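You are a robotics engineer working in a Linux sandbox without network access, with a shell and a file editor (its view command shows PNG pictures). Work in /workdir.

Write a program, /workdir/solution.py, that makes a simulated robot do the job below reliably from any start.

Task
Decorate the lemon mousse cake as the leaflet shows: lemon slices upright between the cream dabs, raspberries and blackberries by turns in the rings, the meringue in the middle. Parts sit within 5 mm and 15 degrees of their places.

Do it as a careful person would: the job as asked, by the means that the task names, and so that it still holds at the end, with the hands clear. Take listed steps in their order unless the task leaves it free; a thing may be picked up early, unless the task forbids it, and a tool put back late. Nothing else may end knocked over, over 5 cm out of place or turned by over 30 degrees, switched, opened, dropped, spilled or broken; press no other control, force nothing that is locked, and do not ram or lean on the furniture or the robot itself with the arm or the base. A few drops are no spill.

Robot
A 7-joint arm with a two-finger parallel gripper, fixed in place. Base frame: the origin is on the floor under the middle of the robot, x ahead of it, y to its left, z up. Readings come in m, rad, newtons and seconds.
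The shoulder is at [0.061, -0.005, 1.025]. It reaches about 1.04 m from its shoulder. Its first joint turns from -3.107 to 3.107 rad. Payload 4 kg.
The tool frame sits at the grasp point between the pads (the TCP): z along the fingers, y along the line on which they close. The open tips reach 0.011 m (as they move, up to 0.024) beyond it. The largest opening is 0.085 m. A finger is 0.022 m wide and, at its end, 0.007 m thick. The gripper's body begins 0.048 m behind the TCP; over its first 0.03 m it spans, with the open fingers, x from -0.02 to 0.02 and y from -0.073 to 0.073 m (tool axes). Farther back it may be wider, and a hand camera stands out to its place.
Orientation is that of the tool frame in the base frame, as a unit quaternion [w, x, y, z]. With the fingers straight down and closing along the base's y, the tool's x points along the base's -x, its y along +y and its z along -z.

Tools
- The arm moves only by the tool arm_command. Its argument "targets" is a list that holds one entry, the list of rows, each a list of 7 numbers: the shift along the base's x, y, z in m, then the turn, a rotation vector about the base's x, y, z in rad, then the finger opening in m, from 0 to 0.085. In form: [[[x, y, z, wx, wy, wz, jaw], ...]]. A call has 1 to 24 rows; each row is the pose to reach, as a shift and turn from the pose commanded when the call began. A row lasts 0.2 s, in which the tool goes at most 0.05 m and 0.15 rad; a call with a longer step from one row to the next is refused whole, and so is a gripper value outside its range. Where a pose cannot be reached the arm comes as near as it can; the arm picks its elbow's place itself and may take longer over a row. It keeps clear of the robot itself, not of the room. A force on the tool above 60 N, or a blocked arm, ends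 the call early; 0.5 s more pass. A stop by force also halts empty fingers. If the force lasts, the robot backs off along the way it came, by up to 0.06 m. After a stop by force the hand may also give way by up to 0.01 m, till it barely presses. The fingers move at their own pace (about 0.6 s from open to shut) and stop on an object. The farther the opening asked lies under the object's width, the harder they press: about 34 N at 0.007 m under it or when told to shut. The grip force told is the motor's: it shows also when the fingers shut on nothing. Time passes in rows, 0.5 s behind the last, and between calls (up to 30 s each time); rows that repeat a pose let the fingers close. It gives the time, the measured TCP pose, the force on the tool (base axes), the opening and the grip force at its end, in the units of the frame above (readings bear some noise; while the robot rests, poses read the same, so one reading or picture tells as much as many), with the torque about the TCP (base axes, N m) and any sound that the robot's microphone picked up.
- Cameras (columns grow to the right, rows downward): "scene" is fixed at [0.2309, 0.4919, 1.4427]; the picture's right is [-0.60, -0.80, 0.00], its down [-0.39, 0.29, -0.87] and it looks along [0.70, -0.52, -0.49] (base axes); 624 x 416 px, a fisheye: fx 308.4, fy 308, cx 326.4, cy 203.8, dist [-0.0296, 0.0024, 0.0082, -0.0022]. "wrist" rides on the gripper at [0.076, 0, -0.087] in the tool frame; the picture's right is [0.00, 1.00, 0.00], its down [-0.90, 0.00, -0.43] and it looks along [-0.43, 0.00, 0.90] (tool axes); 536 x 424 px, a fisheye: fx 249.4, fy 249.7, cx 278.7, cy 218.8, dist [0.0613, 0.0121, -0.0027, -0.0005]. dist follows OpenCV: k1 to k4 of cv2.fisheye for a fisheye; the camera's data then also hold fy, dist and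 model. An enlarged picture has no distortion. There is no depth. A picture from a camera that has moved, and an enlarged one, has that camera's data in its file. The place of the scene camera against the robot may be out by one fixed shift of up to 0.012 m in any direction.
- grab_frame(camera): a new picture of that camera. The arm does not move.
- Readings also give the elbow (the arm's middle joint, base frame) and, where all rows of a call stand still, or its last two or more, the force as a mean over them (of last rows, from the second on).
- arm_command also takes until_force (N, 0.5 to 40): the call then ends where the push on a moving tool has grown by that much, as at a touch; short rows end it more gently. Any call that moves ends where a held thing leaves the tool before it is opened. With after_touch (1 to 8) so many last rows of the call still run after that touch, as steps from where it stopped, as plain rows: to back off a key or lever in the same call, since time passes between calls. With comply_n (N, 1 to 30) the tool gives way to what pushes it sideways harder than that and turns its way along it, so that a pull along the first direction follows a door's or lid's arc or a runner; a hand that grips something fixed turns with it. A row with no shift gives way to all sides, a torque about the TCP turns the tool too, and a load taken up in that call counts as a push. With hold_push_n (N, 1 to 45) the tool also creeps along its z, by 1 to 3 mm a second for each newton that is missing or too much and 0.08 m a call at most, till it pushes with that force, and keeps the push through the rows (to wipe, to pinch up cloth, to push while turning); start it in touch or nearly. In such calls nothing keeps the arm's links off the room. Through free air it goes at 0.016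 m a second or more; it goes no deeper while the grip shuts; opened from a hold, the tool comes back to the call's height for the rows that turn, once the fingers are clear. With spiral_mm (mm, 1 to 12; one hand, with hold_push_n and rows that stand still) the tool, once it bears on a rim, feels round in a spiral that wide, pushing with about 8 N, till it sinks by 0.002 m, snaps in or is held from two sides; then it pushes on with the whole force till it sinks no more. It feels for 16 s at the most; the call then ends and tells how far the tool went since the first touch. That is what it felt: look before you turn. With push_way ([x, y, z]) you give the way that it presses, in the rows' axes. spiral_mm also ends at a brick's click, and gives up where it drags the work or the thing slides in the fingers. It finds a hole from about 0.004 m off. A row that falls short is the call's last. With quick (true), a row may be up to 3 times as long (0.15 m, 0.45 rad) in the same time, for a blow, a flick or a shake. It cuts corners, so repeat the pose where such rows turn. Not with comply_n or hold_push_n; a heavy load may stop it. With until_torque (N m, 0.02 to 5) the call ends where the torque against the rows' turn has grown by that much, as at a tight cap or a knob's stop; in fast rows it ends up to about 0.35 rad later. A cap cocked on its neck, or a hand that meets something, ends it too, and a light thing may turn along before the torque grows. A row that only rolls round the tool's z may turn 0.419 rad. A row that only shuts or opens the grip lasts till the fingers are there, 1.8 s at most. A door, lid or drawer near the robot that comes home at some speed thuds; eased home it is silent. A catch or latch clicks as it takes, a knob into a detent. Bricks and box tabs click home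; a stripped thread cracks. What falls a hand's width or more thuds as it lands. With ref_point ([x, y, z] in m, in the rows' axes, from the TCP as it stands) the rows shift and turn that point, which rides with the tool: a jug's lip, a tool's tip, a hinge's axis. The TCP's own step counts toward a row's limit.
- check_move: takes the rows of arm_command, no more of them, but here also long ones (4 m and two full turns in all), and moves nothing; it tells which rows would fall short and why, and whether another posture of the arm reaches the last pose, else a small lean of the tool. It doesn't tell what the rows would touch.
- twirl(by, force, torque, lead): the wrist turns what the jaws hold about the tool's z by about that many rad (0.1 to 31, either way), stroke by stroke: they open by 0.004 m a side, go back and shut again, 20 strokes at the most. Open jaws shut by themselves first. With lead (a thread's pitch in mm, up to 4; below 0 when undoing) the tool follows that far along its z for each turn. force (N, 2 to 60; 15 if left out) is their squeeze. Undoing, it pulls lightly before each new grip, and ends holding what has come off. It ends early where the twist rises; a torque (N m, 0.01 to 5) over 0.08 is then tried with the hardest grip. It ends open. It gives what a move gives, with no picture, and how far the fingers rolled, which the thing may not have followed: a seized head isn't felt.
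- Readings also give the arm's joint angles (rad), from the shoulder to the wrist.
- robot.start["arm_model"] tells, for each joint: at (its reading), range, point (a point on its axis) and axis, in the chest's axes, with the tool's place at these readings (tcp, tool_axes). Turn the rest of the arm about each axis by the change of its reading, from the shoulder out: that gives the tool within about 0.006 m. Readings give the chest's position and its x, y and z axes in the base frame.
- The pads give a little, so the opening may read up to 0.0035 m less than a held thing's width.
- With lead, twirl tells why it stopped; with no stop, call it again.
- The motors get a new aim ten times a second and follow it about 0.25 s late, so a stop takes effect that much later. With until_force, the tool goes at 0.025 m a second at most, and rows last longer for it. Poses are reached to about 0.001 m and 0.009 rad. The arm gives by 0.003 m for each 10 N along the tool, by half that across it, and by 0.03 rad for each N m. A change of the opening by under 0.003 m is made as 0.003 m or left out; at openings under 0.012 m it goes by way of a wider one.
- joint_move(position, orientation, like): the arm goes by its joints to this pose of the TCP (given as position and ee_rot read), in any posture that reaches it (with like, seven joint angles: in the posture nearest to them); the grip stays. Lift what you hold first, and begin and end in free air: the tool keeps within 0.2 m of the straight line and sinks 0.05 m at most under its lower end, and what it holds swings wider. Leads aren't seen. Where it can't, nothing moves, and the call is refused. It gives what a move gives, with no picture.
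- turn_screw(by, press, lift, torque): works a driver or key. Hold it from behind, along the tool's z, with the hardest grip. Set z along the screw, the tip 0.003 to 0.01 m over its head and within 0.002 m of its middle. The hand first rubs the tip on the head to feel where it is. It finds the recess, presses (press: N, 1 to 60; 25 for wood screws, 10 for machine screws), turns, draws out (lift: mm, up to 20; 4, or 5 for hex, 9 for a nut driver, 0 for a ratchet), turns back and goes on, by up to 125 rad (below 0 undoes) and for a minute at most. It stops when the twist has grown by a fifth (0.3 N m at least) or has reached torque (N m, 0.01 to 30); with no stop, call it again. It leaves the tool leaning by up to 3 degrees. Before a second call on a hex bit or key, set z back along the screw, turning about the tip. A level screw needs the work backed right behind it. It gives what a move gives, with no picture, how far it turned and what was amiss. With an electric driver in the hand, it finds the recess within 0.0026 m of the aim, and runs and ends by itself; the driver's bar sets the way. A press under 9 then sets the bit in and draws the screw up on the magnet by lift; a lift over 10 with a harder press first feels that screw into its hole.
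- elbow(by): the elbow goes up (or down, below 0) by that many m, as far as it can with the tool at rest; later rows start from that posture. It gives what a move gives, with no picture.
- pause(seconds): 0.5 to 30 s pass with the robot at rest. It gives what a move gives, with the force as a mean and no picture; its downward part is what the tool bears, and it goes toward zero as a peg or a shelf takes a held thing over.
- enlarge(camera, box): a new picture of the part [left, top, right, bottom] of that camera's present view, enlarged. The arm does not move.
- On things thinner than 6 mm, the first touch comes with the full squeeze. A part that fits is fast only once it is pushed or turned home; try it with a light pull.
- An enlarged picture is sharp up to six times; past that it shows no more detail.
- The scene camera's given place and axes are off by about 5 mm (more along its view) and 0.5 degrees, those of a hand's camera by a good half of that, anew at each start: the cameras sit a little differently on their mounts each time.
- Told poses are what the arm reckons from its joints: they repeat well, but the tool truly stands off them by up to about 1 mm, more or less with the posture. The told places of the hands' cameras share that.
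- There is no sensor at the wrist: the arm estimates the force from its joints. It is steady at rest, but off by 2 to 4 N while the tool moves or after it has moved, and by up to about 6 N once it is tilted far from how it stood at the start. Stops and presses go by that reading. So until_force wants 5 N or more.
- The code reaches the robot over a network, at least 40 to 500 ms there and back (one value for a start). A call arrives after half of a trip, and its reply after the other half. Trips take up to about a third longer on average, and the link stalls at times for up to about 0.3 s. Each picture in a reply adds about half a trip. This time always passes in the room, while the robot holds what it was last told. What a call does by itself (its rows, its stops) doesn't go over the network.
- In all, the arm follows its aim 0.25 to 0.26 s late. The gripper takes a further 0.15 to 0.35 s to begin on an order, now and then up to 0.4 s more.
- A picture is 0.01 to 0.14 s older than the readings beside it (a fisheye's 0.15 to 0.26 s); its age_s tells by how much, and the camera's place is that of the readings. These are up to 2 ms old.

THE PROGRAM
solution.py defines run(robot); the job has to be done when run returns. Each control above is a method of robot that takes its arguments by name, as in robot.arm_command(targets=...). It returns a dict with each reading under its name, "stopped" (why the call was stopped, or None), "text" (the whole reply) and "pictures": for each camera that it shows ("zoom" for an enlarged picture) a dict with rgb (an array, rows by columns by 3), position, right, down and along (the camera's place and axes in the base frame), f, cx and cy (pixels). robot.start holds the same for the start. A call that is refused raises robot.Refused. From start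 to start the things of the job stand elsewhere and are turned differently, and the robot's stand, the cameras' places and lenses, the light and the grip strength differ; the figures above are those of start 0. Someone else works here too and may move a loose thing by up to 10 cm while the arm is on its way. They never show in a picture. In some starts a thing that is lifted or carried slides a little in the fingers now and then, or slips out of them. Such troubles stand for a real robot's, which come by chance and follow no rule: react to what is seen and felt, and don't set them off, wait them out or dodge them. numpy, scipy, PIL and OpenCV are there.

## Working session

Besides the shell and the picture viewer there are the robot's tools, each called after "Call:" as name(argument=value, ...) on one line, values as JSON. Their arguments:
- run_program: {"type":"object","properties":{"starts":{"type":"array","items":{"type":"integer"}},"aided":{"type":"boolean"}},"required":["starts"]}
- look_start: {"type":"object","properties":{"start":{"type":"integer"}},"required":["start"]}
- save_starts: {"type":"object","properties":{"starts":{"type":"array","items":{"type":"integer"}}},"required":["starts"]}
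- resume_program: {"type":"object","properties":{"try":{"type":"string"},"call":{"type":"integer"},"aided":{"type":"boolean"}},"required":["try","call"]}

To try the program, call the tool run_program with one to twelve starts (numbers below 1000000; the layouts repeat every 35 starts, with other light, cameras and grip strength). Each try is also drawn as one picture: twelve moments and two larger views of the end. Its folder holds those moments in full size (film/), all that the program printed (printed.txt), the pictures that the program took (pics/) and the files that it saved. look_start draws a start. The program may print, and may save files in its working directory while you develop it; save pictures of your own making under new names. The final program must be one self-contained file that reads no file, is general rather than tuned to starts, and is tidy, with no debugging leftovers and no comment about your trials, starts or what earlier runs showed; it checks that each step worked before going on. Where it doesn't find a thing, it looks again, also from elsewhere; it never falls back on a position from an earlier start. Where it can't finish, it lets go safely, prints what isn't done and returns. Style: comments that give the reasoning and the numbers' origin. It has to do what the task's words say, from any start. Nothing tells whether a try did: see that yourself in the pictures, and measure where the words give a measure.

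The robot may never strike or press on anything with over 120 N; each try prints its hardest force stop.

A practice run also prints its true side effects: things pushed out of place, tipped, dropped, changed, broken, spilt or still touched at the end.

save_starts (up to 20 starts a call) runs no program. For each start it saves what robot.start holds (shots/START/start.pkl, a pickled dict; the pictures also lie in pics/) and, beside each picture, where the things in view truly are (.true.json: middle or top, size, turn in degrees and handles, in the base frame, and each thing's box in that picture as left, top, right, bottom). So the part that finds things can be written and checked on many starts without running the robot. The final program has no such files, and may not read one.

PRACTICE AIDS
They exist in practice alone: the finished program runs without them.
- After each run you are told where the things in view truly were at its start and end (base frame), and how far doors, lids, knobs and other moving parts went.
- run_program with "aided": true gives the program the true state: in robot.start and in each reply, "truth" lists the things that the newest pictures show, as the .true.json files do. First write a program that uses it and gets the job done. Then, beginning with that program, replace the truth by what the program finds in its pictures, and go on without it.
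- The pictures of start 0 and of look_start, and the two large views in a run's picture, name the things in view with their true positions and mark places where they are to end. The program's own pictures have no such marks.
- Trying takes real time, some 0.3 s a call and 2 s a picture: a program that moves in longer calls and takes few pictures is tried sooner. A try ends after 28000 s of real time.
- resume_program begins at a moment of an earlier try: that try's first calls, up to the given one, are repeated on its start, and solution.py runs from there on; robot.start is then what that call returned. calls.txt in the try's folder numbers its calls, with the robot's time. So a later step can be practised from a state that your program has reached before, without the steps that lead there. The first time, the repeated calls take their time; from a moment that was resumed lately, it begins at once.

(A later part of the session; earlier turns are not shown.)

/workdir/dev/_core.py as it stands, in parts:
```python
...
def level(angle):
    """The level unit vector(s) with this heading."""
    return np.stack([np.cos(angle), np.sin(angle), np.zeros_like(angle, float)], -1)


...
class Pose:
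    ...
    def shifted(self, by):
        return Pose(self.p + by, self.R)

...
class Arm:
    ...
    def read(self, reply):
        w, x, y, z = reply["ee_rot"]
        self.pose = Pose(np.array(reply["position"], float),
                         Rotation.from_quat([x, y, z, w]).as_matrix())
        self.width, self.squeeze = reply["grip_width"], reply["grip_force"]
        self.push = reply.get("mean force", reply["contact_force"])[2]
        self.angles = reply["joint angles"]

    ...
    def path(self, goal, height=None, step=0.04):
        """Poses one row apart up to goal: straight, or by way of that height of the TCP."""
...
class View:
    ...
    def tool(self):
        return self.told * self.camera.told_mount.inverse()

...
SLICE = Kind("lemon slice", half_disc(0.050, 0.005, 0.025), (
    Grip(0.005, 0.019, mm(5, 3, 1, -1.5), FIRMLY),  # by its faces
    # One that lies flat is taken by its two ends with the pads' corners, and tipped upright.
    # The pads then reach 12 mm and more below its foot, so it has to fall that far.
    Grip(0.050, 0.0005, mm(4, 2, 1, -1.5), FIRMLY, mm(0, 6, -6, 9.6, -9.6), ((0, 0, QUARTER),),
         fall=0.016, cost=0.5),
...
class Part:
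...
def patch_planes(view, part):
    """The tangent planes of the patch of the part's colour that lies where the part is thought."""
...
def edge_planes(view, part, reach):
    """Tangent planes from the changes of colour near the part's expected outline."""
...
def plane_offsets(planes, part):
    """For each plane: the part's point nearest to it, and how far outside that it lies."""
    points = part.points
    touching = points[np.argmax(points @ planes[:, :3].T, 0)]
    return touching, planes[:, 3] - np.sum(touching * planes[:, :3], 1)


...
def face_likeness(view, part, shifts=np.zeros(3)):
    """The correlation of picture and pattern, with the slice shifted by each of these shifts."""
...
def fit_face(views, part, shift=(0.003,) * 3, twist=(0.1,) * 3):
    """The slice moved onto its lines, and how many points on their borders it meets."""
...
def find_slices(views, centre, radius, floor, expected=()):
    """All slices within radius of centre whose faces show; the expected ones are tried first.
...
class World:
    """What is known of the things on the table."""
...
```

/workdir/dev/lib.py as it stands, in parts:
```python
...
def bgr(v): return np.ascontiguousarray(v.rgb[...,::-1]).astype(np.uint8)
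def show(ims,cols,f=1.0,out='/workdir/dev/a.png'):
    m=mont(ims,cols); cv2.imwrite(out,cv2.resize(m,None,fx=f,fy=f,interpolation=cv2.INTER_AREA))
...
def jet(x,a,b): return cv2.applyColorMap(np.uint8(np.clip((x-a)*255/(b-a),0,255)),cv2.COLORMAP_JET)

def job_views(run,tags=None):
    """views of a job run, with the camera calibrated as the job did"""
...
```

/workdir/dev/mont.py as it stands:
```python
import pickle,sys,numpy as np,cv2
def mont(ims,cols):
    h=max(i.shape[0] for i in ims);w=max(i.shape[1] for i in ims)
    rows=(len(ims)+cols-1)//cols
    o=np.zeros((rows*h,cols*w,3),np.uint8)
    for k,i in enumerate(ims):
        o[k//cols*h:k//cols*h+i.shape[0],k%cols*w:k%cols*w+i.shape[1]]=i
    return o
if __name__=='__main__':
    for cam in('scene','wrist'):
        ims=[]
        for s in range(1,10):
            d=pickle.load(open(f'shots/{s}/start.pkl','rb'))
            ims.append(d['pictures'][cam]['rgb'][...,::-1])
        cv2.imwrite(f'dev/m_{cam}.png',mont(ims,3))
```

```bash
cd /workdir/dev && cat src/80_plan.py harness.py lib.py score.py x_drop5.py
```

```text
# ------------------------------------------------------------------ planning

HOVER = 0.04   # the last stretch down to a part or a place, and the first one up from it
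STROKE = 0.07  # a push that takes a slice from the middle of the rack to beyond its side


def backed_off(hand, by):
    """The hand raised in the plane of its pads, so that they slide off a part without a push."""
    closing = hand.R[:, 1]
    return hand.shifted(by * unit(UP - closing[2] * closing))


@lru_cache
def spins(kind):
    """The turns about its own axis after which a part is the same to hand and eye."""
    return [Pose(np.zeros(3), turn(way * UP)) for way in around(2 if kind is SLICE else 24)]


@lru_cache
def holds(kind):
    """The ways to hold a kind of part, as (cost, the part in the tool frame), cheapest first."""
    options = []
    for grip, pitch in product(kind.grips, np.radians(np.arange(-126, 127, 6))):
        for rotation, (rank, bite), along in product(grip.turns, enumerate(grip.bites), grip.alongs):
            R = tool_axes(0.0, pitch).T @ turn(rotation)
            pose = Pose([along, 0, tip_depth(grip.width) - bite] - grip.waist * R[:, 2], R)
            cost = grip.cost + 0.5 * abs(pitch) + 0.08 * rank ** 2 + 40 * abs(along)
            options.append((cost, Part(kind, pose, grip)))
    return sorted(options, key=lambda option: option[0])


class Planner:
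    """Chooses poses of the hand that the arm reaches with ease and that keep clear of things.

    Costs are in about the same measure as Arm.strain: 1 is awkward, 0.1 hardly matters.
    """

    def __init__(self, arm, camera, world):
        self.arm, self.camera, self.world = arm, camera, world
        self.troubles = 0  # in a row; the more there are, the more unlike the last the next try is
        self.detours = 0   # how often parts have been set aside since one was last placed
        self.random = np.random.default_rng(0)

    def whim(self):
        return 0.3 * np.clip(self.troubles - 1, 0, 3) * self.random.random()

    def room(self, hand, blocks, openings=None):
        """The hand's distance from things, with the fingers at these openings or as they are."""
        points = hand_points(*openings or [round(self.arm.opening, 3)])
        return self.world.clearance(hand(points), blocks)

    def viewpoint(self, target, eyes, swings=(0, 0.5, -0.5, 1, -1), back=0.2):
        """A pose with the camera at one of the eyes, which are (cost, point) pairs.

        The target should show about back rad from the tool's axis, towards the fingers: these
        come into the picture at 0.58 rad, and its far border is at -0.43 rad.
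        """
        blocks, options = self.world.blocks(), []
        for cost, eye in eyes:
            sight = target + np.outer(np.linspace(0.055, 0.2, 20), unit(eye - target))
            cost += self.whim() + 4 * (self.world.clearance(sight, blocks) < 0.005)
            for swing, pitch in product(swings, np.arange(-0.2, 0.7, 0.1)):
                R = tool_axes(heading(eye - self.arm.shoulder) + swing, pitch)
                x, y, z = (target - eye) @ R
                hand = Pose(eye - R @ self.camera.mount.p, R)
                if -0.2 < np.arctan2(-x, z) < 0.48 and abs(np.arctan2(y, z)) < 0.6:
                    options.append((cost + self.arm.strain(hand) + 0.1 * abs(swing)
                                    + 0.4 * abs(np.arctan2(-x, z) - back)
                                    + 0.4 * abs(np.arctan2(y, z)), hand))
        for cost, hand in sorted(options, key=lambda option: option[0]):
            if cost < np.inf and self.room(hand, blocks) > 0.025:
                return hand
        raise Trouble("there is no place to look from")

    def route(self, goal, held=None):
        """The lowest path up, across and down that keeps 15 mm from things, or what its ends keep.

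        It crosses above the cake's height everywhere, as the cake may be moved meanwhile.
        """
        points, blocks = hand_points(round(self.arm.opening, 3)), self.world.blocks()
        if held:
            points = np.vstack([points, held.points])

        def room(hand):
            return self.world.clearance(hand(points), blocks)

        wanted = min(0.015, room(self.arm.aim) - 0.001, room(goal) - 0.001)
        for height in self.world.cake.p[2] + np.arange(0.07, 0.36, 0.02):
            if all(room(hand) > wanted for hand in self.arm.path(goal, height, step=0.015)):
                return self.arm.path(goal, height, step=0.03 if held else 0.04)
        raise Trouble("there is no clear way")

    def best_hand(self, options, openings, blocks, bound=np.inf):
        """Of (cost, hand) pairs for taking or letting go, the best one below bound."""
        rated = []
        for cost, hand in options:
            # A hand that leans over 60 degrees, or 37 sideways, lies on the table with its bulk.
            if cost < bound and hand.R[2, 2] < -0.5 and abs(hand.R[2, 1]) < 0.6:
                rated.append((cost + abs(hand.R[2, 1]) + self.arm.strain(hand) + self.whim(), hand))
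        # The tips touch a table 0.9 mm later than the model has it, so 0 still leaves room.
        least = 0 if self.troubles < 3 else -0.001
        best = bound, None
        for cost, hand in sorted(rated, key=lambda option: option[0]):
            if cost >= best[0]:
                break
            below = self.room(hand, blocks, openings)
            if below > least and self.arm.strain(backed_off(hand, HOVER)) < np.inf:
                beside = min(self.room(backed_off(hand, by), blocks, openings)
                             for by in (0.006, HOVER))
                if beside > least + 0.001:
                    cost += 50 * max(0, 0.003 - below) + 100 * max(0, 0.006 - beside)
                    best = cheapest([best, (cost + 3 * (below < 0), hand)])
        return best if best[1] else (np.inf, None)

    def onto_cake(self, held, place, blocks, bound=np.inf):
        """The best hand for letting the held part go over its place."""
        goal = self.world.cake * place.pose
        return self.best_hand(
            [(60 * (drop - DROPS[0]), (goal * spin).shifted(drop * UP) * held.pose.inverse())
             for spin, drop in product(spins(held.kind), DROPS)],
            (held.grip.width, held.grip.free), blocks, bound)

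    def sites(self, near, blocks):
        """Frames on bare table as (cost, further cost if a part lies there along y, frame).

        To stand up a part that lies, the hand has to lean over its top by 50 degrees.
        """
        sites = []
        for spot, way in product(self.world.spots, around(12)):
            hand = Pose(spot + 0.035 * UP, tool_axes(way - QUARTER, 0.9))  # 13 mm above its grip
            later = self.arm.strain(hand)
            if later == np.inf or self.room(hand, blocks, (0.06,)) < 0.013:
                later = 5
            sites.append((0.5 * gap(spot, near), later, Pose(spot, turn(way * UP))))
        return sites

    def onto_table(self, held, sites, blocks, bound=np.inf):
        """The best hand for standing the held part on the table, or else for laying it there."""
        if held.kind is SLICE:
            rests = [(0, np.eye(3))] + [(3, tilted(-QUARTER, 0.0) @ spin.R) for spin in spins(SLICE)]
        else:
            # A berry rights itself from up to 40 degrees (its foot's radius over its middle's
            # height). Tipping it this way brings the hand nearer to the plumb line.
            spin = turn(-heading(np.sign(held.axis[0]) * held.pose.R[1]) * UP)
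            rests = [(cost, tilted(-lean, 0.0) @ spin)
                     for cost, lean in ((0, 0), (0.15, 0.2), (0.4, 0.4), (3, QUARTER))]
        options, openings = [], (held.grip.width, held.grip.free)
        for cost, R in rests:
            hand = Pose(-(held.kind.body @ R.T)[:, 2].min() * UP, R) * held.pose.inverse()
            drop = max(DROPS[0], 0.001 - hand(hand_points(*openings))[:, 2].min())
            if drop <= held.grip.fall:
                options += [(cost + 60 * drop + far + later * (cost > 1), frame * hand.shifted(drop * UP))
                            for far, later, frame in sites]
        return self.best_hand(options, openings, blocks, bound)

    def grasp(self, part, place):
        """The hand at the part, its grip, and whether the part can go straight to its place."""
        blocks, sites = self.world.blocks(), None
        # By way of the table the part can be taken anew, but that is a second chance to drop it.
        anew = 10.0
        for cost, held in holds(part.kind):
            if cost < anew:
                anew = min(anew, cost + self.onto_cake(held, place, blocks, anew - cost)[0])
        # The lean of a round part that has fallen is known too roughly for the straight way.
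        ways = ((True, 0), (False, anew + 0.15 + self.detours))[not (part.upright or part.kind is SLICE):]
        best = np.inf, None
        for (direct, detour), (cost, held) in product(ways, holds(part.kind)):
            if detour + cost < best[0]:
                take, hand = self.best_hand(
                    [(detour + cost, part.pose * spin * held.pose.inverse())
                     for spin in spins(part.kind)],
                    (held.grip.wide, held.grip.width), blocks, best[0])
                if hand and direct:
                    leave, _ = self.onto_cake(held, place, blocks, best[0] - take)
                elif hand:
                    sites = sites or self.sites(part.middle, blocks)
                    leave, _ = self.onto_table(held, sites, blocks, best[0] - take)
                if hand:
                    best = cheapest([best, (take + leave, (hand, held.grip, direct))])
        if best[1]: say('grasp', best[1][2], 'grip', part.kind.grips.index(best[1][1]), 'cost', best[0], 'anew', anew, 'held', (best[1][0].inverse() * part.pose).p * 1e3, 'lean', np.degrees(angle_between(best[1][0].R[:, 2], -UP)))  #DBG
        return best[1]

    def push(self, part):
        """The two ends of a level stroke with which shut fingers push the part into the open."""
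        world, blocks, options = self.world, self.world.blocks(), []
        ways = around(24) + heading(part.pose.R[:, 0])
        for way in np.r_[ways, around(2) + heading(world.rack.R[:, 1])] if world.rack else ways:
            end = part.middle + STROKE * level(way)
            track = np.vstack(np.linspace(part.points, part.points + end - part.middle, 12))
            # It may slide along what it touches. One that is shut in a pocket is 5.5 mm deep.
            graze = -world.clearance(track, blocks)
            if graze < 0.0042 and world.on_top(2 * end - part.middle):
                cost = 300 * graze + 20 * gap(world.spots, end).min(initial=0.2) + self.whim()
                options += [(cost + 0.5 * pitch + 50 * abs(aside), way, yaw, pitch, aside)
                            for yaw, pitch, aside in product(around(4), (0, 0.35, 0.7),
                                                             mm(0, 3, -3, 6, -6))]
        fingertips = hand_points(0.0)[hand_points(0.0)[:, 2] > 0]
        best = np.inf, None
        for cost, way, yaw, pitch, aside in sorted(options):
            # In this frame the stroke goes along x, and the fingertips begin 4 mm behind the part.
            frame = Pose(np.r_[part.middle[:2], world.table], turn(way * UP))
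            body, R = frame.inverse()(part.points), tool_axes(yaw, pitch)
            tips = fingertips @ R.T
            x, y, z = tips.T
            start = [body[:, 0].min() - x.max() - 0.004, aside - y[z < z.min() + 0.001].mean(), -z.min()]
            for height in np.arange(0.0015, body[:, 2].max(), 0.0015):
                hand = Pose(start + height * UP, R)
                stroke = [frame * hand.shifted([by, 0, 0]) for by in np.linspace(0, STROKE, 8)]
                # How much of the part, in square mm as seen along the stroke, the fingertips meet.
                met = cv2.intersectConvexConvex(*(cv2.convexHull(np.float32(points[:, 1:] * 1000))
                                                  for points in (body, hand(fingertips))))[0]
                total = cost + 100 * height + max(0, 2 - met / 40) + sum(map(self.arm.strain, stroke[::7]))
                if met < 8 or total >= best[0]:
                    break
                if all(self.room(pose, blocks, (0.0,)) > 0.001 for pose in stroke):
                    best = total, stroke[::7]
                    info = np.degrees([way, yaw, pitch]), aside, height, met  #DBG
        if best[1]: say('push', best[0], *info)  #DBG
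        return best[1]


# ---- development harness (never part of the final file)
import pickle as _pk, time as _time, traceback as _tb
_LOG = []; _OUT = []
def say(*a):
    _OUT.append('[%s %.0f] ' % (_Rec.n, _Rec.clock) + ' '.join(str(np.round(x, 4)) if isinstance(x, (np.ndarray, float)) else str(x) for x in a))
def err(part):
    """estimate minus truth of the part's centre, mm, and the true tilt"""
    T = [t for t in (_Rec.truth or []) if part.kind.name in t['name'] and 'rack' not in t['name']]
    if not T: return '-'
    H = {'meringue': .032, 'lemon slice': .025, 'raspberry': .021, 'blackberry': .025}[part.kind.name]
    c = part.pose(H / 2 * UP); t = min(T, key=lambda t: np.linalg.norm(t['centre'] - c))
    return 'err %s t%s' % (np.round((c - t['centre']) * 1e3, 1), t['tilt'])
def report(job):
    for p in PLACES: say('final', p.kind.name, p in job.world.placed, err(p.moved(job.world.cake)))
class _Rec:
    n = 0; clock = 0; tag = ''; kind = ''; truth = {}
    def __init__(s, r):
        s._r = r; s.start = r.start; s.Refused = r.Refused
        _LOG.append(dict(call='start', n=0, reply={k: v for k, v in r.start.items()}))
    def __getattr__(s, name):
        f = getattr(s._r, name)
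        def g(**kw):
            r = f(**kw); _Rec.n += 1; _Rec.clock = r.get('clock', _Rec.clock)
            if r.get('truth') is not None: _Rec.truth = r['truth']
            rr = dict(r)
            if rr.get('pictures'):
                rr['pictures'] = {k: {a: b for a, b in v.items() if a != 'rgb'} for k, v in r['pictures'].items()}
            _LOG.append(dict(call=name, n=_Rec.n, kw=kw, reply=rr, tag=_Rec.tag))
            return r
        return g
_main = run
def run(robot):
    try: _main(_Rec(robot))
    except Exception: say(_tb.format_exc()); print(_tb.format_exc()[-600:])
    finally:
        _pk.dump(_LOG, open('log.pkl', 'wb')); open('out.txt', 'w').write('\n'.join(_OUT) + '\n')
import glob, pickle, os, sys
import numpy as np, cv2
_src=''.join(open(f).read() for f in sorted(glob.glob('/workdir/dev/src/*.py')))
_h=open('/workdir/dev/harness.py').read(); open('/workdir/dev/_core.py','w').write(_src+_h[:_h.index('_main = run')])
sys.path.insert(0,'/workdir/dev')
from _core import *
import _core
from mont import mont
np.set_printoptions(precision=4,suppress=True,linewidth=170)
class Fake:
    Refused=Exception
def load(run,tag=None):
    L=pickle.load(open(f'/workdir/runs/{run}/log.pkl','rb'))
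    r=Fake(); r.start=L[0]['reply']; arm=Arm(r); cam=Camera(r,arm); V=[]
    files=iter(sorted((f for f in glob.glob(f'/workdir/runs/{run}/pics/*.png') if not os.path.basename(f).startswith('000')),key=lambda f:int(os.path.basename(f).split('_')[0])))
    for e in L[1:]:
        rep=e['reply']
        if 'grip_width' in rep: arm.read(rep)
        for k,p in (rep.get('pictures') or {}).items():
            f=next(files,None)
            if f is None or tag and not e['tag'].startswith(tag): continue
            p=dict(p); p['rgb']=cv2.imread(f)[...,::-1]
            v=cam.view(p); v.tag=e['tag']; v.truth=rep.get('truth'); v.n=e['n']; v.run=run; v.file=f; v.armpose=arm.pose; V.append(v)
    return cam,V
def bgr(v): return np.ascontiguousarray(v.rgb[...,::-1]).astype(np.uint8)
def show(ims,cols,f=1.0,out='/workdir/dev/a.png'):
    m=mont(ims,cols); cv2.imwrite(out,cv2.resize(m,None,fx=f,fy=f,interpolation=cv2.INTER_AREA))
def dots(im,px,c=(0,0,255),r=1):
    for p in np.reshape(px,(-1,2)):
        if np.all(np.abs(p)<5000): cv2.circle(im,tuple(np.int32(np.round(p*16))),r*16,c,-1,cv2.LINE_AA,4)
    return im
def thing(v,name): return [t for t in v.truth if name in t['name']]
def old(run,kind='fisheye'):
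    L=pickle.load(open(f'/workdir/runs/{run}/log.pkl','rb'))
    r=Fake(); r.start=pickle.load(open('/workdir/shots/0/start.pkl','rb')); arm=Arm(r); cam=Camera(r,arm); V=[]
    for e in L:
        if (e['pic'].get('model')=='fisheye')==(kind=='fisheye'):
            v=View(e['pic'],cam,e['w']); v.truth=e['truth']; v.run=run; V.append(v)
    return cam,V
def ready(run):
    cam,V=load(run); C=[v for v in V if v.tag=='cake']; T=[v for v in V if v.tag=='tips'][1]
    cake=calibrate(cam,find_cake(V[0]),C[1:3],T)
    for v in V:
        for k in('log','yellow','warm','purple','free'): v.__dict__.pop(k,None)
    return cam,V,cake
def jet(x,a,b): return cv2.applyColorMap(np.uint8(np.clip((x-a)*255/(b-a),0,255)),cv2.COLORMAP_JET)

def job_views(run,tags=None):
    """views of a job run, with the camera calibrated as the job did"""
    L=pickle.load(open(f'/workdir/runs/{run}/log.pkl','rb'))
    r=Fake(); r.start=L[0]['reply']; arm=Arm(r); cam=Camera(r,arm); V=[]
    files=iter(sorted((f for f in glob.glob(f'/workdir/runs/{run}/pics/*.png') if not os.path.basename(f).startswith('000')),key=lambda f:int(os.path.basename(f).split('_')[0])))
    for e in L[1:]:
        rep=e['reply']
        if 'grip_width' in rep: arm.read(rep)
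        for k,p in (rep.get('pictures') or {}).items():
            f=next(files,None); keep=f and (not tags or e['tag'].startswith(tuple(tags)+('cake','tips')))
            p=dict(p); p['rgb']=cv2.imread(f)[...,::-1] if keep else np.zeros((2,2,3))
            v=cam.view(p)
            if keep: v.tag=e['tag']; v.truth=rep.get('truth'); v.n=e['n']; v.run=run; v.file=f; v.armpose=arm.pose; v.dbg=e.get('dbg'); V.append(v)
    C=[v for v in V if v.tag=='cake'][-2:]; T=[v for v in V if v.tag=='tips'][-1]
    cake=calibrate(cam,C,T)
    return cam,[v for v in V if v.tag not in('cake','tips')],cake
def crop(v,p,r,size=260,im=None):
    im=bgr(v) if im is None else im; u=v.project(p); k=size/2/(r*v.scale(p))
    return cv2.warpAffine(im,np.array([[k,0,size/2-k*u[0]],[0,k,size/2-k*u[1]]]),(size,size),flags=cv2.INTER_AREA)

def replay(run,n,tags=('leaflet','survey','A ','B ','hover','inspect')):
    """camera, world, planner and views of a job run as they were at call n"""
    cam,V,cake=job_views(run,tags); w=World(cake,cam.arm.shoulder); P=Planner(cam.arm,cam,w)
    S=[v for v in V if v.tag in('leaflet','survey') and v.n<=n]
    for v in S[:2]+S[-1:]:
        w.track_cake(v); w.read_table(v)
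    return cam,w,P,V

def early(run):
    L=pickle.load(open(f'/workdir/runs/{run}/log.pkl','rb'))
    r=Fake(); r.start=L[0]['reply']; arm=Arm(r); cam=Camera(r,arm); V=[]
    files=iter(sorted((f for f in glob.glob(f'/workdir/runs/{run}/pics/*.png') if not os.path.basename(f).startswith('000')),key=lambda f:int(os.path.basename(f).split('_')[0])))
    for e in L[1:]:
        rep=e['reply']
        if 'grip_width' in rep: arm.read(rep)
        for k,p in (rep.get('pictures') or {}).items():
            f=next(files,None); p=dict(p); p['rgb']=cv2.imread(f)[...,::-1]
            v=cam.view(p); v.tag=e['tag']; v.truth=rep.get('truth'); v.n=e['n']; V.append(v)
            if v.tag=='tips': return cam,V
"""score.py PREFIX : judges aided runs by the truth in their logs"""
import os,sys,glob,pickle,re,numpy as np
def judge(T):
    cake=[t for t in T if 'mousse cake' in t['name']]
    if not cake: return 'no cake in truth'
    c=np.array(cake[0]['centre']); yaw=np.radians(cake[0]['yaw']); out=[]; ok=True; par={}
    for name,z in(('meringue',.834),('lemon slice',.8305),('raspberry',.8285),('blackberry',.8305)):
        P=[t for t in T if name in t['name'] and 'rack' not in t['name']]; e=[]; used=set()
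        for t in P:
            d=np.array(t['centre'])-c; a=np.arctan2(d[1],d[0])-yaw
            off=0 if name=='lemon slice' else np.pi/6; k=round((a-off)/(np.pi/3)); w=yaw+off+k*np.pi/3
            r={'meringue':0,'lemon slice':.067}.get(name,.076); g=np.r_[c[:2]+r*np.array([np.cos(w),np.sin(w)]),z]
            m=np.linalg.norm(t['centre']-g)*1e3; tw=abs((t['yaw']-np.degrees(w)+90)%180-90) if name=='lemon slice' else 0
            e.append('%.1f'%m+('/t%d'%t['tilt'] if t.get('tilt') else '')+('/y%d'%tw if tw>3 else '')); used.add(k%6); par.setdefault(name,set()).add(k%2)
            ok&=m<5 and t.get('tilt',0)<15 and tw<15
        ok&=len(used)=={'meringue':1,'lemon slice':6}.get(name,3); out.append(name[0]+' '+' '.join(e))
    ok&=len(par.get('raspberry',()))==1 and len(par.get('blackberry',()))==1 and par['raspberry']!=par['blackberry']
    return ('OK  ' if ok else 'FAIL')+' '+' | '.join(out)
if __name__=='__main__':
  for r in sorted(sum([glob.glob(f'/workdir/runs/{p}*') for p in sys.argv[1:]],[])):
    L=pickle.load(open(r+'/log.pkl','rb')); T=[e['reply']['truth'] for e in L if e['reply'].get('truth')]
    print(r[14:],judge(T[-1]) if T else '')
    for l in open(r+"/out.txt") if os.environ.get("V") else ():
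        if 'TROUBLE' in l or 'Error' in l or 'NOT' in l: print('     ',l.strip()[:110])
# test of the recovery: in the real job, the fingers now and then open early on the way
_CHANCE={SLICE:0.4}; _ROWS=(2,8); _left=[3]; _rng=None
_travel=Job.travel
def travel(self,goal,opening=None):
    global _rng
    arm=self.arm
    if _rng is None: _rng=np.random.default_rng(int(self.camera.lens.rgb.sum())%100000)
    if self.held and _left[0] and _rng.random()<_CHANCE.get(self.held.kind,0):
        _left[0]-=1
        path=self.planner.route(goal,self.held)[:22]; k=min(_rng.integers(*_ROWS),len(path)-3); o=arm.opening
        rows=[[*(q.p-arm.aim.p),*rotvec(q.R@arm.aim.R.T),min(o+0.012*(i>=k-1),.085)] for i,q in enumerate(path[:k+3])]
        arm.read(arm.robot.arm_command(targets=[np.array(rows).tolist()])); arm.aim=arm.pose
        arm.jaws(o); say('DROP',k); raise Trouble('dropped')
    _travel(self,goal,opening)
Job.travel=travel
```

```bash
cd /workdir && ls runs | tail -8 && ls runs/028_start55 && cat runs/028_start55/printed.txt | head -20; grep -n "DBG" dev/src/*.py | grep -v "^[^:]*:[0-9]*: *\(say\|_Rec\)" 
```

```text
027_start34
027_start36
028_start37
028_start38
028_start39
028_start40
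028_start42
028_start55
calls.txt
film
film.png
log.pkl
out.txt
pics
printed.txt
solution.py
dev/src/70_table.py:343:            if reach == 0.002: say('   upright z', (part.pose.p[2] - self.floor(part.pose.p)) * 1e3, misfit * 1e3)  #DBG
dev/src/80_plan.py:180:        if best[1]: say('grasp', best[1][2], 'grip', part.kind.grips.index(best[1][1]), 'cost', best[0], 'anew', anew, 'held', (best[1][0].inverse() * part.pose).p * 1e3, 'lean', np.degrees(angle_between(best[1][0].R[:, 2], -UP)))  #DBG
dev/src/80_plan.py:217:                    info = np.degrees([way, yaw, pitch]), aside, height, met  #DBG
dev/src/80_plan.py:218:        if best[1]: say('push', best[0], *info)  #DBG
dev/src/90_job.py:328:            self.camera.frame(); say('LOST', [(t['centre'], t['tilt']) for t in _Rec.truth or () if self.held.kind.name in t['name'] and 'rack' not in t['name']], self.arm.pose.p)  #DBG
dev/src/90_job.py:419:        report(self)  #DBG
```

```bash
cd /workdir && grep -h "DOUBT" runs/025*/out.txt runs/028*/out.txt | head -50; for r in runs/025* runs/028*; do echo $r $(tail -1 $r/out.txt | cut -c1-20) $(grep -c DOUBT $r/out.txt) $(grep -c TROUBLE $r/out.txt); done
```

```text
[219 371] DOUBT meringue 0 err [ 0.3 -0.2  0.8] t0
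[533 881] DOUBT raspberry 8 err [ 0.4 -0.  -0.3] t0
[473 740] DOUBT raspberry 7 err [-0.6 -0.3  0.4] t0
[473 740] DOUBT blackberry 10 err [0.1 0.3 0.4] t0
[491 767] DOUBT raspberry 7 err [-0.4 -0.2  0.4] t0
[634 1004] DOUBT lemon slice 3 err [0.7 0.1 1.2] t0
[634 1004] DOUBT raspberry 9 err [ 0.9 -0.8  0.2] t0
[634 1004] DOUBT raspberry 7 err [ 0.4 -0.7  0.2] t0
[634 1004] DOUBT blackberry 10 err [ 0.7 -0.1  0.2] t0
[664 1051] DOUBT blackberry 12 err [ 0.8 -0.6  0.2] t0
[664 1051] DOUBT lemon slice 3 err [0.5 0.  1.2] t0
[664 1051] DOUBT raspberry 7 err [ 0.1 -0.7  0.2] t0
[664 1051] DOUBT raspberry 9 err [ 0.7 -0.9  0.2] t0
[664 1051] DOUBT blackberry 10 err [ 0.5 -0.1  0.2] t0
[974 1455] DOUBT raspberry 9 err [ 0.6 -0.1  0.2] t0
[974 1455] DOUBT blackberry 12 err [0.1 0.  0.2] t0
[992 1478] DOUBT raspberry 9 err [0.4 0.1 0.2] t0
[992 1478] DOUBT blackberry 12 err [-0.1  0.2  0.2] t0
[680 1180] DOUBT blackberry 10 err [-0.4 -0.8 -0.4] t0
[692 1202] DOUBT blackberry 10 err [-0.5 -1.  -0.4] t0
[594 1124] DOUBT blackberry 12 err [-0.3  1.1  0.2] t0
[606 1149] DOUBT blackberry 12 err [-0.2  1.1  0.2] t0
[681 1107] DOUBT raspberry 9 err [ 0.2 -0.7 -0.6] t0
[681 1107] DOUBT raspberry 7 err [-0.4 -0.6 -0.6] t0
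[681 1107] DOUBT blackberry 12 err [ 0.6 -0.6 -0.6] t0
[681 1107] DOUBT blackberry 10 err [ 1.4 -0.7 -0.6] t0
[711 1149] DOUBT raspberry 9 err [ 0.2 -0.2 -0.6] t0
[711 1149] DOUBT raspberry 7 err [-0.4 -0.2 -0.6] t0
[711 1149] DOUBT blackberry 10 err [ 1.4 -0.3 -0.6] t0
[711 1149] DOUBT blackberry 12 err [ 0.5 -0.2 -0.6] t0
[713 1153] DOUBT lemon slice 6 err [-1.2  0.5  1.1] t0
[713 1153] DOUBT lemon slice 2 err [-0.1  1.4  1.1] t0
[713 1153] DOUBT raspberry 8 err [-0.8  1.3  0.1] t0
[713 1153] DOUBT raspberry 7 err [-0.1  1.6  0.1] t0
[713 1153] DOUBT blackberry 10 err [-0.4  0.4  0.1] t0
[713 1153] DOUBT blackberry 12 err [-1.2 -0.3  0.1] t0
[755 1214] DOUBT lemon slice 6 err [-0.9  0.4  1.1] t0
[755 1214] DOUBT raspberry 8 err [-0.5  1.2  0.1] t0
[755 1214] DOUBT raspberry 7 err [0.2 1.5 0.1] t0
[755 1214] DOUBT blackberry 10 err [-0.1  0.3  0.1] t0
[755 1214] DOUBT blackberry 12 err [-0.9 -0.4  0.1] t0
runs/025_start20 [1023 1724] final bl 0 47
runs/025_start21 [844 1583] final bla 0 32
runs/025_start22 [796 1375] final bla 1 21
runs/025_start24 [547 906] final blac 1 0
runs/025_start26 [585 981] final blac 0 0
runs/025_start27 [499 779] final blac 3 0
runs/028_start37 [696 1098] final bla 9 2
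runs/028_start38 [1006 1494] final bl 4 9
runs/028_start39 [700 1216] final bla 2 7
runs/028_start40 [614 1164] final bla 2 3
runs/028_start42 [737 1183] final bla 8 3
runs/028_start55 [787 1255] final bla 11 8
```

```bash
cd /workdir && grep -n "TROUBLE\|push \|DROP\|LOST" runs/028_start55/out.txt | cut -c1-190; ls runs/028_start55/pics | head -8
```

```text
115:[197 314] DROP 4
116:[197 314] TROUBLE dropped at [0.3831 0.4184 0.8922] hover lemon slice
117:[206 323] LOST [([0.606, 0.357, 0.83], 0), ([0.561, 0.405, 0.83], 0), ([0.587, 0.293, 0.83], 0), ([0.496, 0.391, 0.83], 0), ([0.326, 0.479, 0.76], 19), ([0.283, 0.52, 0.76], 0)] [0.3831 
142:[227 358] DROP 3
143:[227 358] TROUBLE dropped at [0.3671 0.4356 0.891 ] hover lemon slice
144:[236 367] LOST [([0.606, 0.357, 0.83], 0), ([0.561, 0.405, 0.83], 0), ([0.587, 0.293, 0.83], 0), ([0.496, 0.391, 0.83], 0), ([0.321, 0.485, 0.756], 57), ([0.283, 0.52, 0.76], 0)] [0.3671
162:[247 387] TROUBLE the lemon slice cannot be got at at [0.3618 0.4737 0.8968] side lemon slice
177:[263 417] DROP 2
178:[263 417] TROUBLE dropped at [0.3214 0.4786 0.8902] hover lemon slice
179:[272 426] LOST [([0.606, 0.357, 0.83], 0), ([0.561, 0.405, 0.83], 0), ([0.587, 0.293, 0.83], 0), ([0.496, 0.391, 0.83], 0), ([0.321, 0.485, 0.756], 57), ([0.284, 0.519, 0.76], 0)] [0.321
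220:[317 502] TROUBLE the lemon slice cannot be got at at [0.2941 0.4682 0.8969] side lemon slice
226:[324 518] push 3.9219 [45.0355  0.      0.    ] -0.003 0.018 42.8136
227:[327 530] TROUBLE a move ended early: stopped in row 3: the force on the tool changed by as much as was asked; the commanded pose now lies on the row's line, as far along as the tool got
233:[334 544] push 4.1332 [45.062 90.    40.107] 0.0 0.0105 55.7503
240:[348 587] TROUBLE the lemon slice is not where it was at [0.3707 0.536  0.8083] hover lemon slice
247:[357 613] TROUBLE the lemon slice is not where it was at [0.3709 0.5358 0.8084] hover lemon slice
254:[363 626] push 0.9609 [-33.3981  90.       0.    ] 0.0 0.0015 174.5479
000_scene.json
000_scene.png
000_wrist.json
000_wrist.png
004_wrist.json
004_wrist.png
007_zoom.json
007_zoom.png
```

```bash
cd /workdir && sed -n 234,275p runs/028_start55/out.txt | cut -c1-170; cat > dev/t_hov.py <<'E'
from lib import *
cam,V,cake=job_views('028_start55',('hover lemon','leaflet'))
H=[v for v in V if v.n in (348,357)]
L=[v for v in V if v.tag=='leaflet'][0]
ims=[cv2.resize(bgr(v),(420,420)) for v in H]+[cv2.resize(jet(v.yellow*v.free,0,1),(420,420)) for v in H[:1]]
show(ims,3)
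cv2.imwrite('/workdir/dev/b.png',cv2.resize(bgr(L),None,fx=2,fy=2,interpolation=cv2.INTER_CUBIC))
E
cd dev && ./py t_hov.py
```

```text
[339 563] --- 0
[341 567] survey [0.5413 0.3427 0.8186] [0, 1, 3, 3] strays 0 placed 6 board True rack True leaflet True
[341 567] choose 0.3057 [0.3641 0.5287 0.7558]
[345 576]    face [0.355  0.5387 0.7477] 94 [0.9906 0.9905] err [0.1 0.3 0.9] t94
[345 576] slice [0.355  0.5387 0.7477] tilt 94 False err [0.1 0.3 0.9] t94
[345 576] grasp False grip 1 cost 3.9128 anew 0.0223 held [-9.2654 -0.     23.0358] lean 52.7906
[348 587] TROUBLE the lemon slice is not where it was at [0.3707 0.536  0.8083] hover lemon slice
[348 587] --- 1
[350 592] survey [0.5412 0.3426 0.8186] [0, 1, 3, 3] strays 0 placed 6 board True rack True leaflet True
[350 592] choose 0.6056 [0.3639 0.5282 0.7558]
[354 601]    face [0.3551 0.5383 0.7475] 94 [0.9931 0.9897] err [ 0.2 -0.1  0.5] t94
[354 601] slice [0.3551 0.5383 0.7477] tilt 94 False err [ 0.2 -0.1  0.8] t94
[354 601] grasp False grip 1 cost 3.9355 anew 0.0225 held [-9.2654 -0.     23.0358] lean 53.0196
[357 613] TROUBLE the lemon slice is not where it was at [0.3709 0.5358 0.8084] hover lemon slice
[357 613] --- 2
[359 618] survey [0.541  0.3427 0.8186] [0, 1, 3, 3] strays 0 placed 6 board True rack True leaflet True
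[359 618] choose 0.9057 [0.3642 0.5286 0.7558]
[363 626]    face [0.3549 0.5384 0.7471] 94 [0.9922 0.99  ] err [0.  0.  0.1] t94
[363 626] slice [0.3549 0.5384 0.7478] tilt 94 False err [0.  0.  0.9] t94
[363 626] grasp False grip 1 cost 4.0301 anew 0.1275 held [-9.2654  0.     23.0358] lean 53.148
[363 626] push 0.9609 [-33.3981  90.       0.    ] 0.0 0.0015 174.5479
[367 643] --- 0
[369 647] survey [0.541  0.3424 0.8186] [0, 1, 3, 3] strays 0 placed 6 board True rack True leaflet True
[369 647] choose 0.304 [0.4075 0.4999 0.7558]
[373 656]    face [0.3971 0.5097 0.7426] 90 [0.9944 0.9881] err [-0.4  0.9  0.5] t90
[373 656] slice [0.3971 0.5097 0.7436] tilt 90 False err [-0.4  0.9  1.5] t90
[373 656] grasp False grip 2 cost 4.5357 anew 0.0225 held [  0.     -12.5     22.0965] lean 1.1944
[375 663] hover 32 0.2196 err [-0.4  0.9  1.5] t90
[375 663] refit err [-0.4  0.9  1.5] t90
[381 672] close 0.0246 0.0249 [0.1, 0.1, 0.4, 0.3]
[386 678] close 0.0246 0.0249 [0.1, 0.0, 0.1, 0.1]
[391 684] close 0.0244 0.0243 [1.2, 0.9, 1.2, 1.2]
[391 684] closed err [-0.6  1.2  0.7] t90
[392 686] lifted err [-0.5  0.7  1. ] t90
[392 686] aside [0.343  0.6064 0.7446] tilt 90.0
[404 704] pushes [0.6 0.5 0.3 0.5 1.2 1.6 1.3 1.2 1.7 1. ] err [-0.4  1.   0.8] t90
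[406 706] --- 0
[408 710] survey [0.5413 0.3429 0.8186] [0, 1, 3, 3] strays 1 placed 6 board True rack True leaflet True
[408 710] choose 0.0 [0.3527 0.6008 0.7431]
[412 717]    face [0.3436 0.6063 0.7427] 90 [0.9872 0.9942] err [-0.6  1.   0.6] t90
[412 717] slice [0.3436 0.6063 0.7434] tilt 90 False err [-0.6  1.   1.4] t90
[412 717] grasp False grip 1 cost 3.8968 anew 0.0225 held [-9.3061 -0.     19.5687] lean 54.2998
```

View /workdir/dev/a.png

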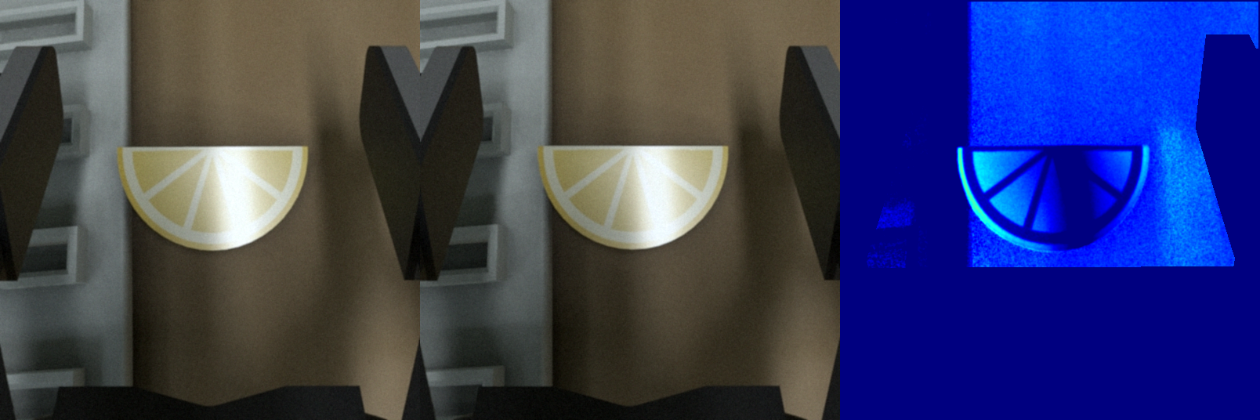

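View /workdir/dev/b.png

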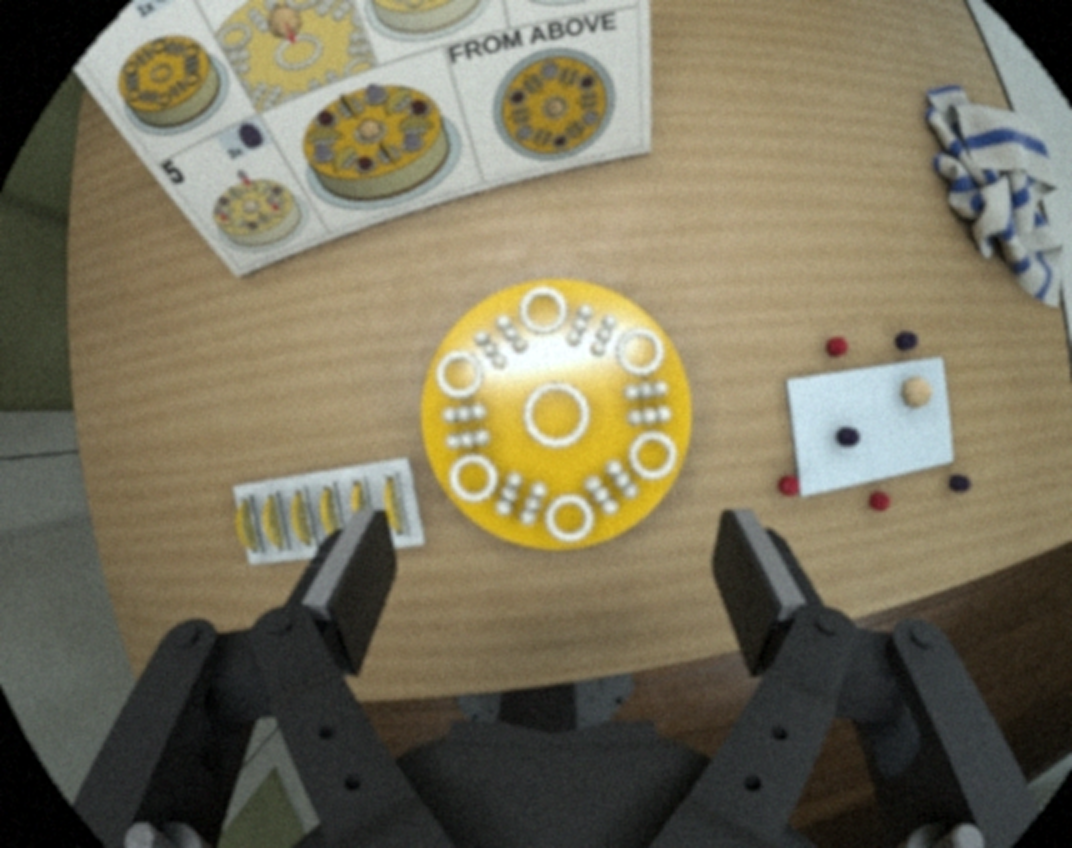

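```bash
cd /workdir/dev && cat > t_hov2.py <<'E'
from lib import *
import re
rows=[]
for run in sorted(os.path.basename(r) for r in glob.glob('/workdir/runs/02[5678]_*')):
    out=open(f'/workdir/runs/{run}/out.txt').read()
    try: cam,V,cake=job_views(run,('hover lemon','side lemon','leaflet'))
    except Exception as e: print(run,'skip',e); continue
    w=World(cake,cam.arm.shoulder)
    for i,v in enumerate(V):
        if not v.tag.startswith('hover') or i<2 or not V[i-1].tag.startswith('side'): continue
        T=[t for t in v.truth if 'lemon slice' in t['name'] and 'rack' not in t['name']]
        if not T: continue
        t=min(T,key=lambda t:np.linalg.norm(t['centre']-v.tool.p))
        if t['tilt']<8: continue
        c=np.array(t['centre']); F=find_slices(V[i-2:i],c,0.03,w.floor)
        if not F: continue
        p=min(F,key=lambda p:np.linalg.norm(p.middle-c))
        def st(pl,p):
            off=np.abs(plane_offsets(pl,p)[1]) if len(pl) else [9]; return '%2d/%.1f'%(len(pl),np.median(off)*1e3)
        try: a=st(patch_planes(v,p),p)
        except Trouble: a='none  '
        far=[Part(SLICE,p.pose.shifted(d*level(k))) for d in(.008,.04) for k in(0.,2.,4.)]
        print(run,v.n,'t',t['tilt'],'patch',a,'edge',st(edge_planes(v,p,.004),p),'face %.2f'%face_likeness(v,fit_face([v],p)[0]),'| moved',*[st(edge_planes(v,q,.004),q) for q in far], '%.2f'%max(face_likeness(v,fit_face([v],q)[0]) for q in far))
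E
./py t_hov2.py 2>&1 | tail -70
```

```text
025_start21 259 t 61 patch 32/0.4 edge 62/0.9 face 0.99 | moved 61/1.9 60/3.9 56/1.6 14/1.7 41/2.6 23/1.9 0.35
025_start22 736 t 58 patch 32/0.3 edge 61/0.5 face 0.99 | moved 57/2.2 59/2.1 58/2.2 37/3.8  0/9000.0 20/2.8 0.39
026_start28 86 t 90 patch 27/0.3 edge 56/1.3 face 0.97 | moved 40/1.1 34/2.4 35/2.3 14/1.8  7/3.4  0/9000.0 0.24
026_start28 478 t 90 patch 32/0.5 edge 62/1.3 face 0.99 | moved 37/3.4 45/2.4 48/2.6  9/1.6 14/1.8 10/3.1 0.39
026_start28 509 t 90 patch 27/0.7 edge 55/1.3 face 0.97 | moved 33/2.9 36/2.2 32/2.0 25/3.5 11/2.0  0/9000.0 0.11
026_start28 621 t 92 patch 32/0.8 edge 57/2.6 face 0.98 | moved 54/2.2 55/2.6 51/2.1 34/2.4 38/2.2 11/1.9 0.34
026_start28 723 t 90 patch 32/0.7 edge 46/1.3 face 0.94 | moved 39/2.8 39/2.8 43/3.0  8/4.0 13/1.7 16/3.5 0.26
026_start28 759 t 90 patch 32/0.8 edge 54/0.8 face 0.98 | moved 52/1.3 49/2.2 50/2.1 32/1.4 17/3.4 10/4.6 0.46
026_start28 830 t 90 patch 32/0.9 edge 47/0.9 face 0.95 | moved 38/3.0 37/2.8 43/3.4 21/3.7 15/2.7 18/3.2 0.29
026_start28 859 t 90 patch 28/0.8 edge 57/0.8 face 0.95 | moved 33/2.9 37/2.5 35/2.2 25/3.5 14/1.9  0/9000.0 0.08
026_start29 118 t 116 patch 32/0.7 edge 64/1.1 face 0.78 | moved 58/0.9 63/1.8 60/1.7 44/2.3 43/1.8 24/1.8 0.31
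026_start29 158 t 90 patch 32/0.3 edge 65/1.4 face 0.99 | moved 42/2.5 35/2.8 53/3.0  0/9000.0  3/3.2  8/2.6 0.17
026_start29 416 t 90 patch 28/20.5 edge 59/1.0 face 0.99 | moved 56/2.3 56/1.8 59/1.6 46/1.6 47/2.5 23/3.5 0.22
026_start29 436 t 90 patch 32/0.3 edge 59/1.4 face 0.99 | moved 45/2.0 48/3.3 47/2.9 30/3.1 38/3.1 26/3.2 0.21
026_start29 470 t 90 patch 32/0.2 edge 65/1.2 face 0.98 | moved 47/2.8 37/2.7 53/2.7  0/9000.0  5/2.5  8/2.8 0.43
026_start29 541 t 116 patch 32/1.8 edge 64/0.5 face 0.93 | moved 60/2.0 58/3.0 58/2.4 37/3.2 30/3.8 20/3.5 0.28
026_start29 572 t 90 patch 32/1.4 edge 48/0.6 face 0.94 | moved 43/2.6 39/3.1 39/2.2 11/1.5  7/3.0  9/1.7 0.00
026_start29 665 t 113 patch 32/0.3 edge 63/0.6 face 0.92 | moved 61/0.7 63/2.7 38/2.2 45/2.5 59/2.2  1/3.4 0.58
026_start29 704 t 90 patch 32/0.2 edge 65/1.3 face 0.97 | moved 47/2.1 38/3.0 49/1.7  5/3.8 25/2.9 12/1.5 0.32
026_start29 822 t 90 patch 32/0.5 edge 65/1.3 face 0.98 | moved 33/3.1 46/2.5 39/2.7 24/3.7 10/2.3  6/3.7 0.11
026_start29 867 t 90 patch 32/1.6 edge 48/1.2 face 0.94 | moved 39/3.0 43/3.2 40/3.6  4/2.9  9/2.7  0/9000.0 0.30
026_start29 1010 t 90 patch 32/0.8 edge 56/1.0 face 0.97 | moved 52/3.7 42/2.1 46/1.9 14/1.9  9/2.5 10/2.0 0.27
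026_start30 226 t 14 patch 17/0.5 edge 50/0.3 face 0.00 | moved 41/4.6 29/2.3 40/1.0 21/2.0 18/3.2 29/2.8 0.00
026_start30 290 t 19 patch 32/1.0 edge 51/0.8 face 0.00 | moved 44/3.2 47/1.5 48/2.0 22/2.1 42/2.5 30/2.2 0.00
026_start31 262 t 90 patch 27/6.5 edge 52/0.7 face 0.91 | moved 33/2.8 30/2.0 36/1.1  3/3.3  0/9000.0 12/2.0 0.31
026_start31 270 t 90 patch 28/0.4 edge 62/1.3 face 0.94 | moved 31/2.5 34/1.6 41/1.5  4/2.5  0/9000.0 14/2.1 0.24
026_start31 309 t 90 patch 32/0.6 edge 66/1.0 face 0.96 | moved 50/3.6 58/4.2 55/3.9  7/4.5  7/4.5  8/3.3 0.46
026_start31 348 t 90 patch 32/0.3 edge 66/1.3 face 0.91 | moved 44/4.2 58/3.6 51/3.2  6/4.8  8/4.6 14/3.6 0.10
026_start31 384 t 90 patch 27/0.9 edge 51/1.1 face 0.97 | moved 32/2.8 32/3.0 31/2.3 21/4.6  9/2.9  0/9000.0 0.25
026_start31 528 t 90 patch 31/0.9 edge 65/1.2 face 0.94 | moved 32/2.8 32/1.8 43/1.3  5/2.6  0/9000.0 13/2.0 0.04
026_start31 627 t 86 patch 32/0.4 edge 63/1.2 face 0.99 | moved 43/2.6 43/2.7 56/1.6 11/2.3 13/2.5 34/2.4 0.19
026_start31 661 t 90 patch 32/0.2 edge 66/1.6 face 0.91 | moved 44/4.3 57/3.7 54/3.1  5/4.8  7/4.4 14/4.1 0.25
026_start31 691 t 90 patch 27/1.4 edge 51/1.3 face 0.96 | moved 33/2.8 31/2.8 30/2.6 24/4.6  8/2.8  0/9000.0 0.20
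027_start32 82 t 116 patch 32/1.3 edge 63/0.7 face 0.99 | moved 63/2.9 57/3.1 58/1.3 22/1.8 25/2.0 23/2.1 0.35
027_start32 91 t 116 patch 25/8.5 edge 60/1.7 face 0.95 | moved 47/2.5 57/1.5 54/2.7 24/1.9 43/3.7 20/2.6 0.35
027_start32 130 t 90 patch 29/1.1 edge 64/1.2 face 0.97 | moved 33/3.0 34/2.4 35/2.0 24/3.9 10/1.9  0/9000.0 0.28
027_start32 243 t 12 patch 19/0.5 edge 50/0.3 face 0.00 | moved 27/1.8 38/1.6 41/2.2 19/4.1 27/1.3  8/4.5 0.00
027_start32 338 t 9 patch 32/0.4 edge 51/0.5 face 0.00 | moved 31/2.3 51/2.7 47/1.9 28/3.2 35/0.8 14/3.2 0.00
027_start33 134 t 90 patch 32/0.3 edge 65/1.5 face 0.98 | moved 33/2.7 45/2.2 44/2.4 24/4.6  8/2.0  6/3.8 0.08
027_start36 212 t 94 patch 19/0.4 edge 63/1.0 face 0.99 | moved 44/3.1 44/3.0 56/1.9  9/2.9 25/3.2 44/2.9 0.31
027_start36 251 t 90 patch 32/0.5 edge 59/1.4 face 0.99 | moved 46/2.3 53/3.9 48/2.3 18/3.7 10/2.8 12/2.0 0.20
027_start36 387 t 90 patch 32/0.8 edge 63/1.2 face 0.99 | moved 33/3.6 43/2.5 54/2.5  5/3.5  9/2.6 20/2.3 0.22
027_start36 434 t 90 patch 32/0.5 edge 63/1.1 face 0.99 | moved 37/3.6 46/3.1 52/2.0  6/3.0  7/2.1 20/3.5 0.27
027_start36 473 t 90 patch 32/0.7 edge 65/1.3 face 0.98 | moved 33/3.1 42/2.0 37/2.3 25/2.6 10/2.1  6/3.8 0.09
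027_start36 579 t 90 patch 32/0.7 edge 47/2.5 face 0.95 | moved 41/2.1 48/3.3 39/2.4 11/1.7 21/3.8  8/2.2 0.19
027_start36 648 t 90 patch 32/0.1 edge 62/1.4 face 0.99 | moved 50/3.1 40/3.3 56/3.9  9/2.3  7/2.3  7/2.5 0.24
027_start36 677 t 90 patch 28/0.6 edge 57/1.1 face 0.97 | moved 33/2.8 34/2.7 33/2.3 18/4.9 10/1.5  0/9000.0 0.11
027_start36 808 t 90 patch 32/1.3 edge 52/1.2 face 0.96 | moved 43/2.3 38/3.2 57/2.6 21/2.3  4/2.9 36/3.3 0.36
027_start36 847 t 90 patch 32/0.6 edge 59/1.4 face 0.99 | moved 47/2.5 56/3.7 47/2.4 12/3.5 12/2.7 14/2.7 0.94
028_start38 296 t 19 patch 32/0.9 edge 50/0.8 face 0.00 | moved 45/1.5 46/2.7 49/2.7 13/4.5 35/2.7  7/3.3 0.00
028_start38 330 t 60 patch 32/1.5 edge 51/0.5 face 0.00 | moved 41/1.8 48/0.6 48/1.4 14/1.5 34/1.8 36/2.0 0.00
028_start38 408 t 80 patch 32/0.4 edge 64/1.3 face 0.99 | moved 46/2.1 48/3.0 61/2.0 13/3.4 10/2.5 54/2.2 0.20
028_start38 479 t 92 patch 32/0.4 edge 63/1.1 face 0.99 | moved 43/2.5 46/3.3 56/1.9 13/2.6 16/2.4 46/2.1 0.29
028_start38 518 t 90 patch 32/0.2 edge 66/1.4 face 0.89 | moved 44/4.5 59/3.4 52/3.0  5/4.8 14/4.3 14/3.3 0.65
028_start38 563 t 90 patch 32/0.5 edge 65/1.2 face 0.98 | moved 33/2.8 41/2.4 35/2.4 24/2.8 10/2.4  6/4.2 0.22
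028_start38 605 t 90 patch 27/0.8 edge 57/1.3 face 0.96 | moved 33/2.7 33/2.3 32/2.0 18/4.8 10/2.1  0/9000.0 0.08
028_start39 344 t 59 patch 32/0.4 edge 61/2.4 face 0.99 | moved 58/4.1 58/1.7 55/2.2 33/0.3  0/9000.0 21/2.8 0.45
028_start55 219 t 19 patch 32/0.5 edge 50/0.3 face 0.00 | moved 44/2.9 48/1.4 47/0.7 25/1.5 40/3.5 25/2.6 0.00
028_start55 348 t 94 patch none   edge 65/0.4 face 0.78 | moved 50/2.9 39/2.5 58/2.3 10/2.4 25/2.5 21/3.5 0.27
028_start55 357 t 94 patch none   edge 65/0.5 face 0.77 | moved 45/2.4 39/2.9 59/2.2  6/1.9 25/3.0 23/3.0 0.18
028_start55 375 t 90 patch 32/0.3 edge 62/1.1 face 0.99 | moved 40/2.4 52/3.6 61/2.2 18/2.3 28/3.0 44/2.5 0.24
028_start55 414 t 90 patch 29/0.2 edge 61/1.2 face 0.99 | moved 44/1.7 42/2.5 53/2.6  0/9000.0  6/1.8 19/2.9 0.16
```

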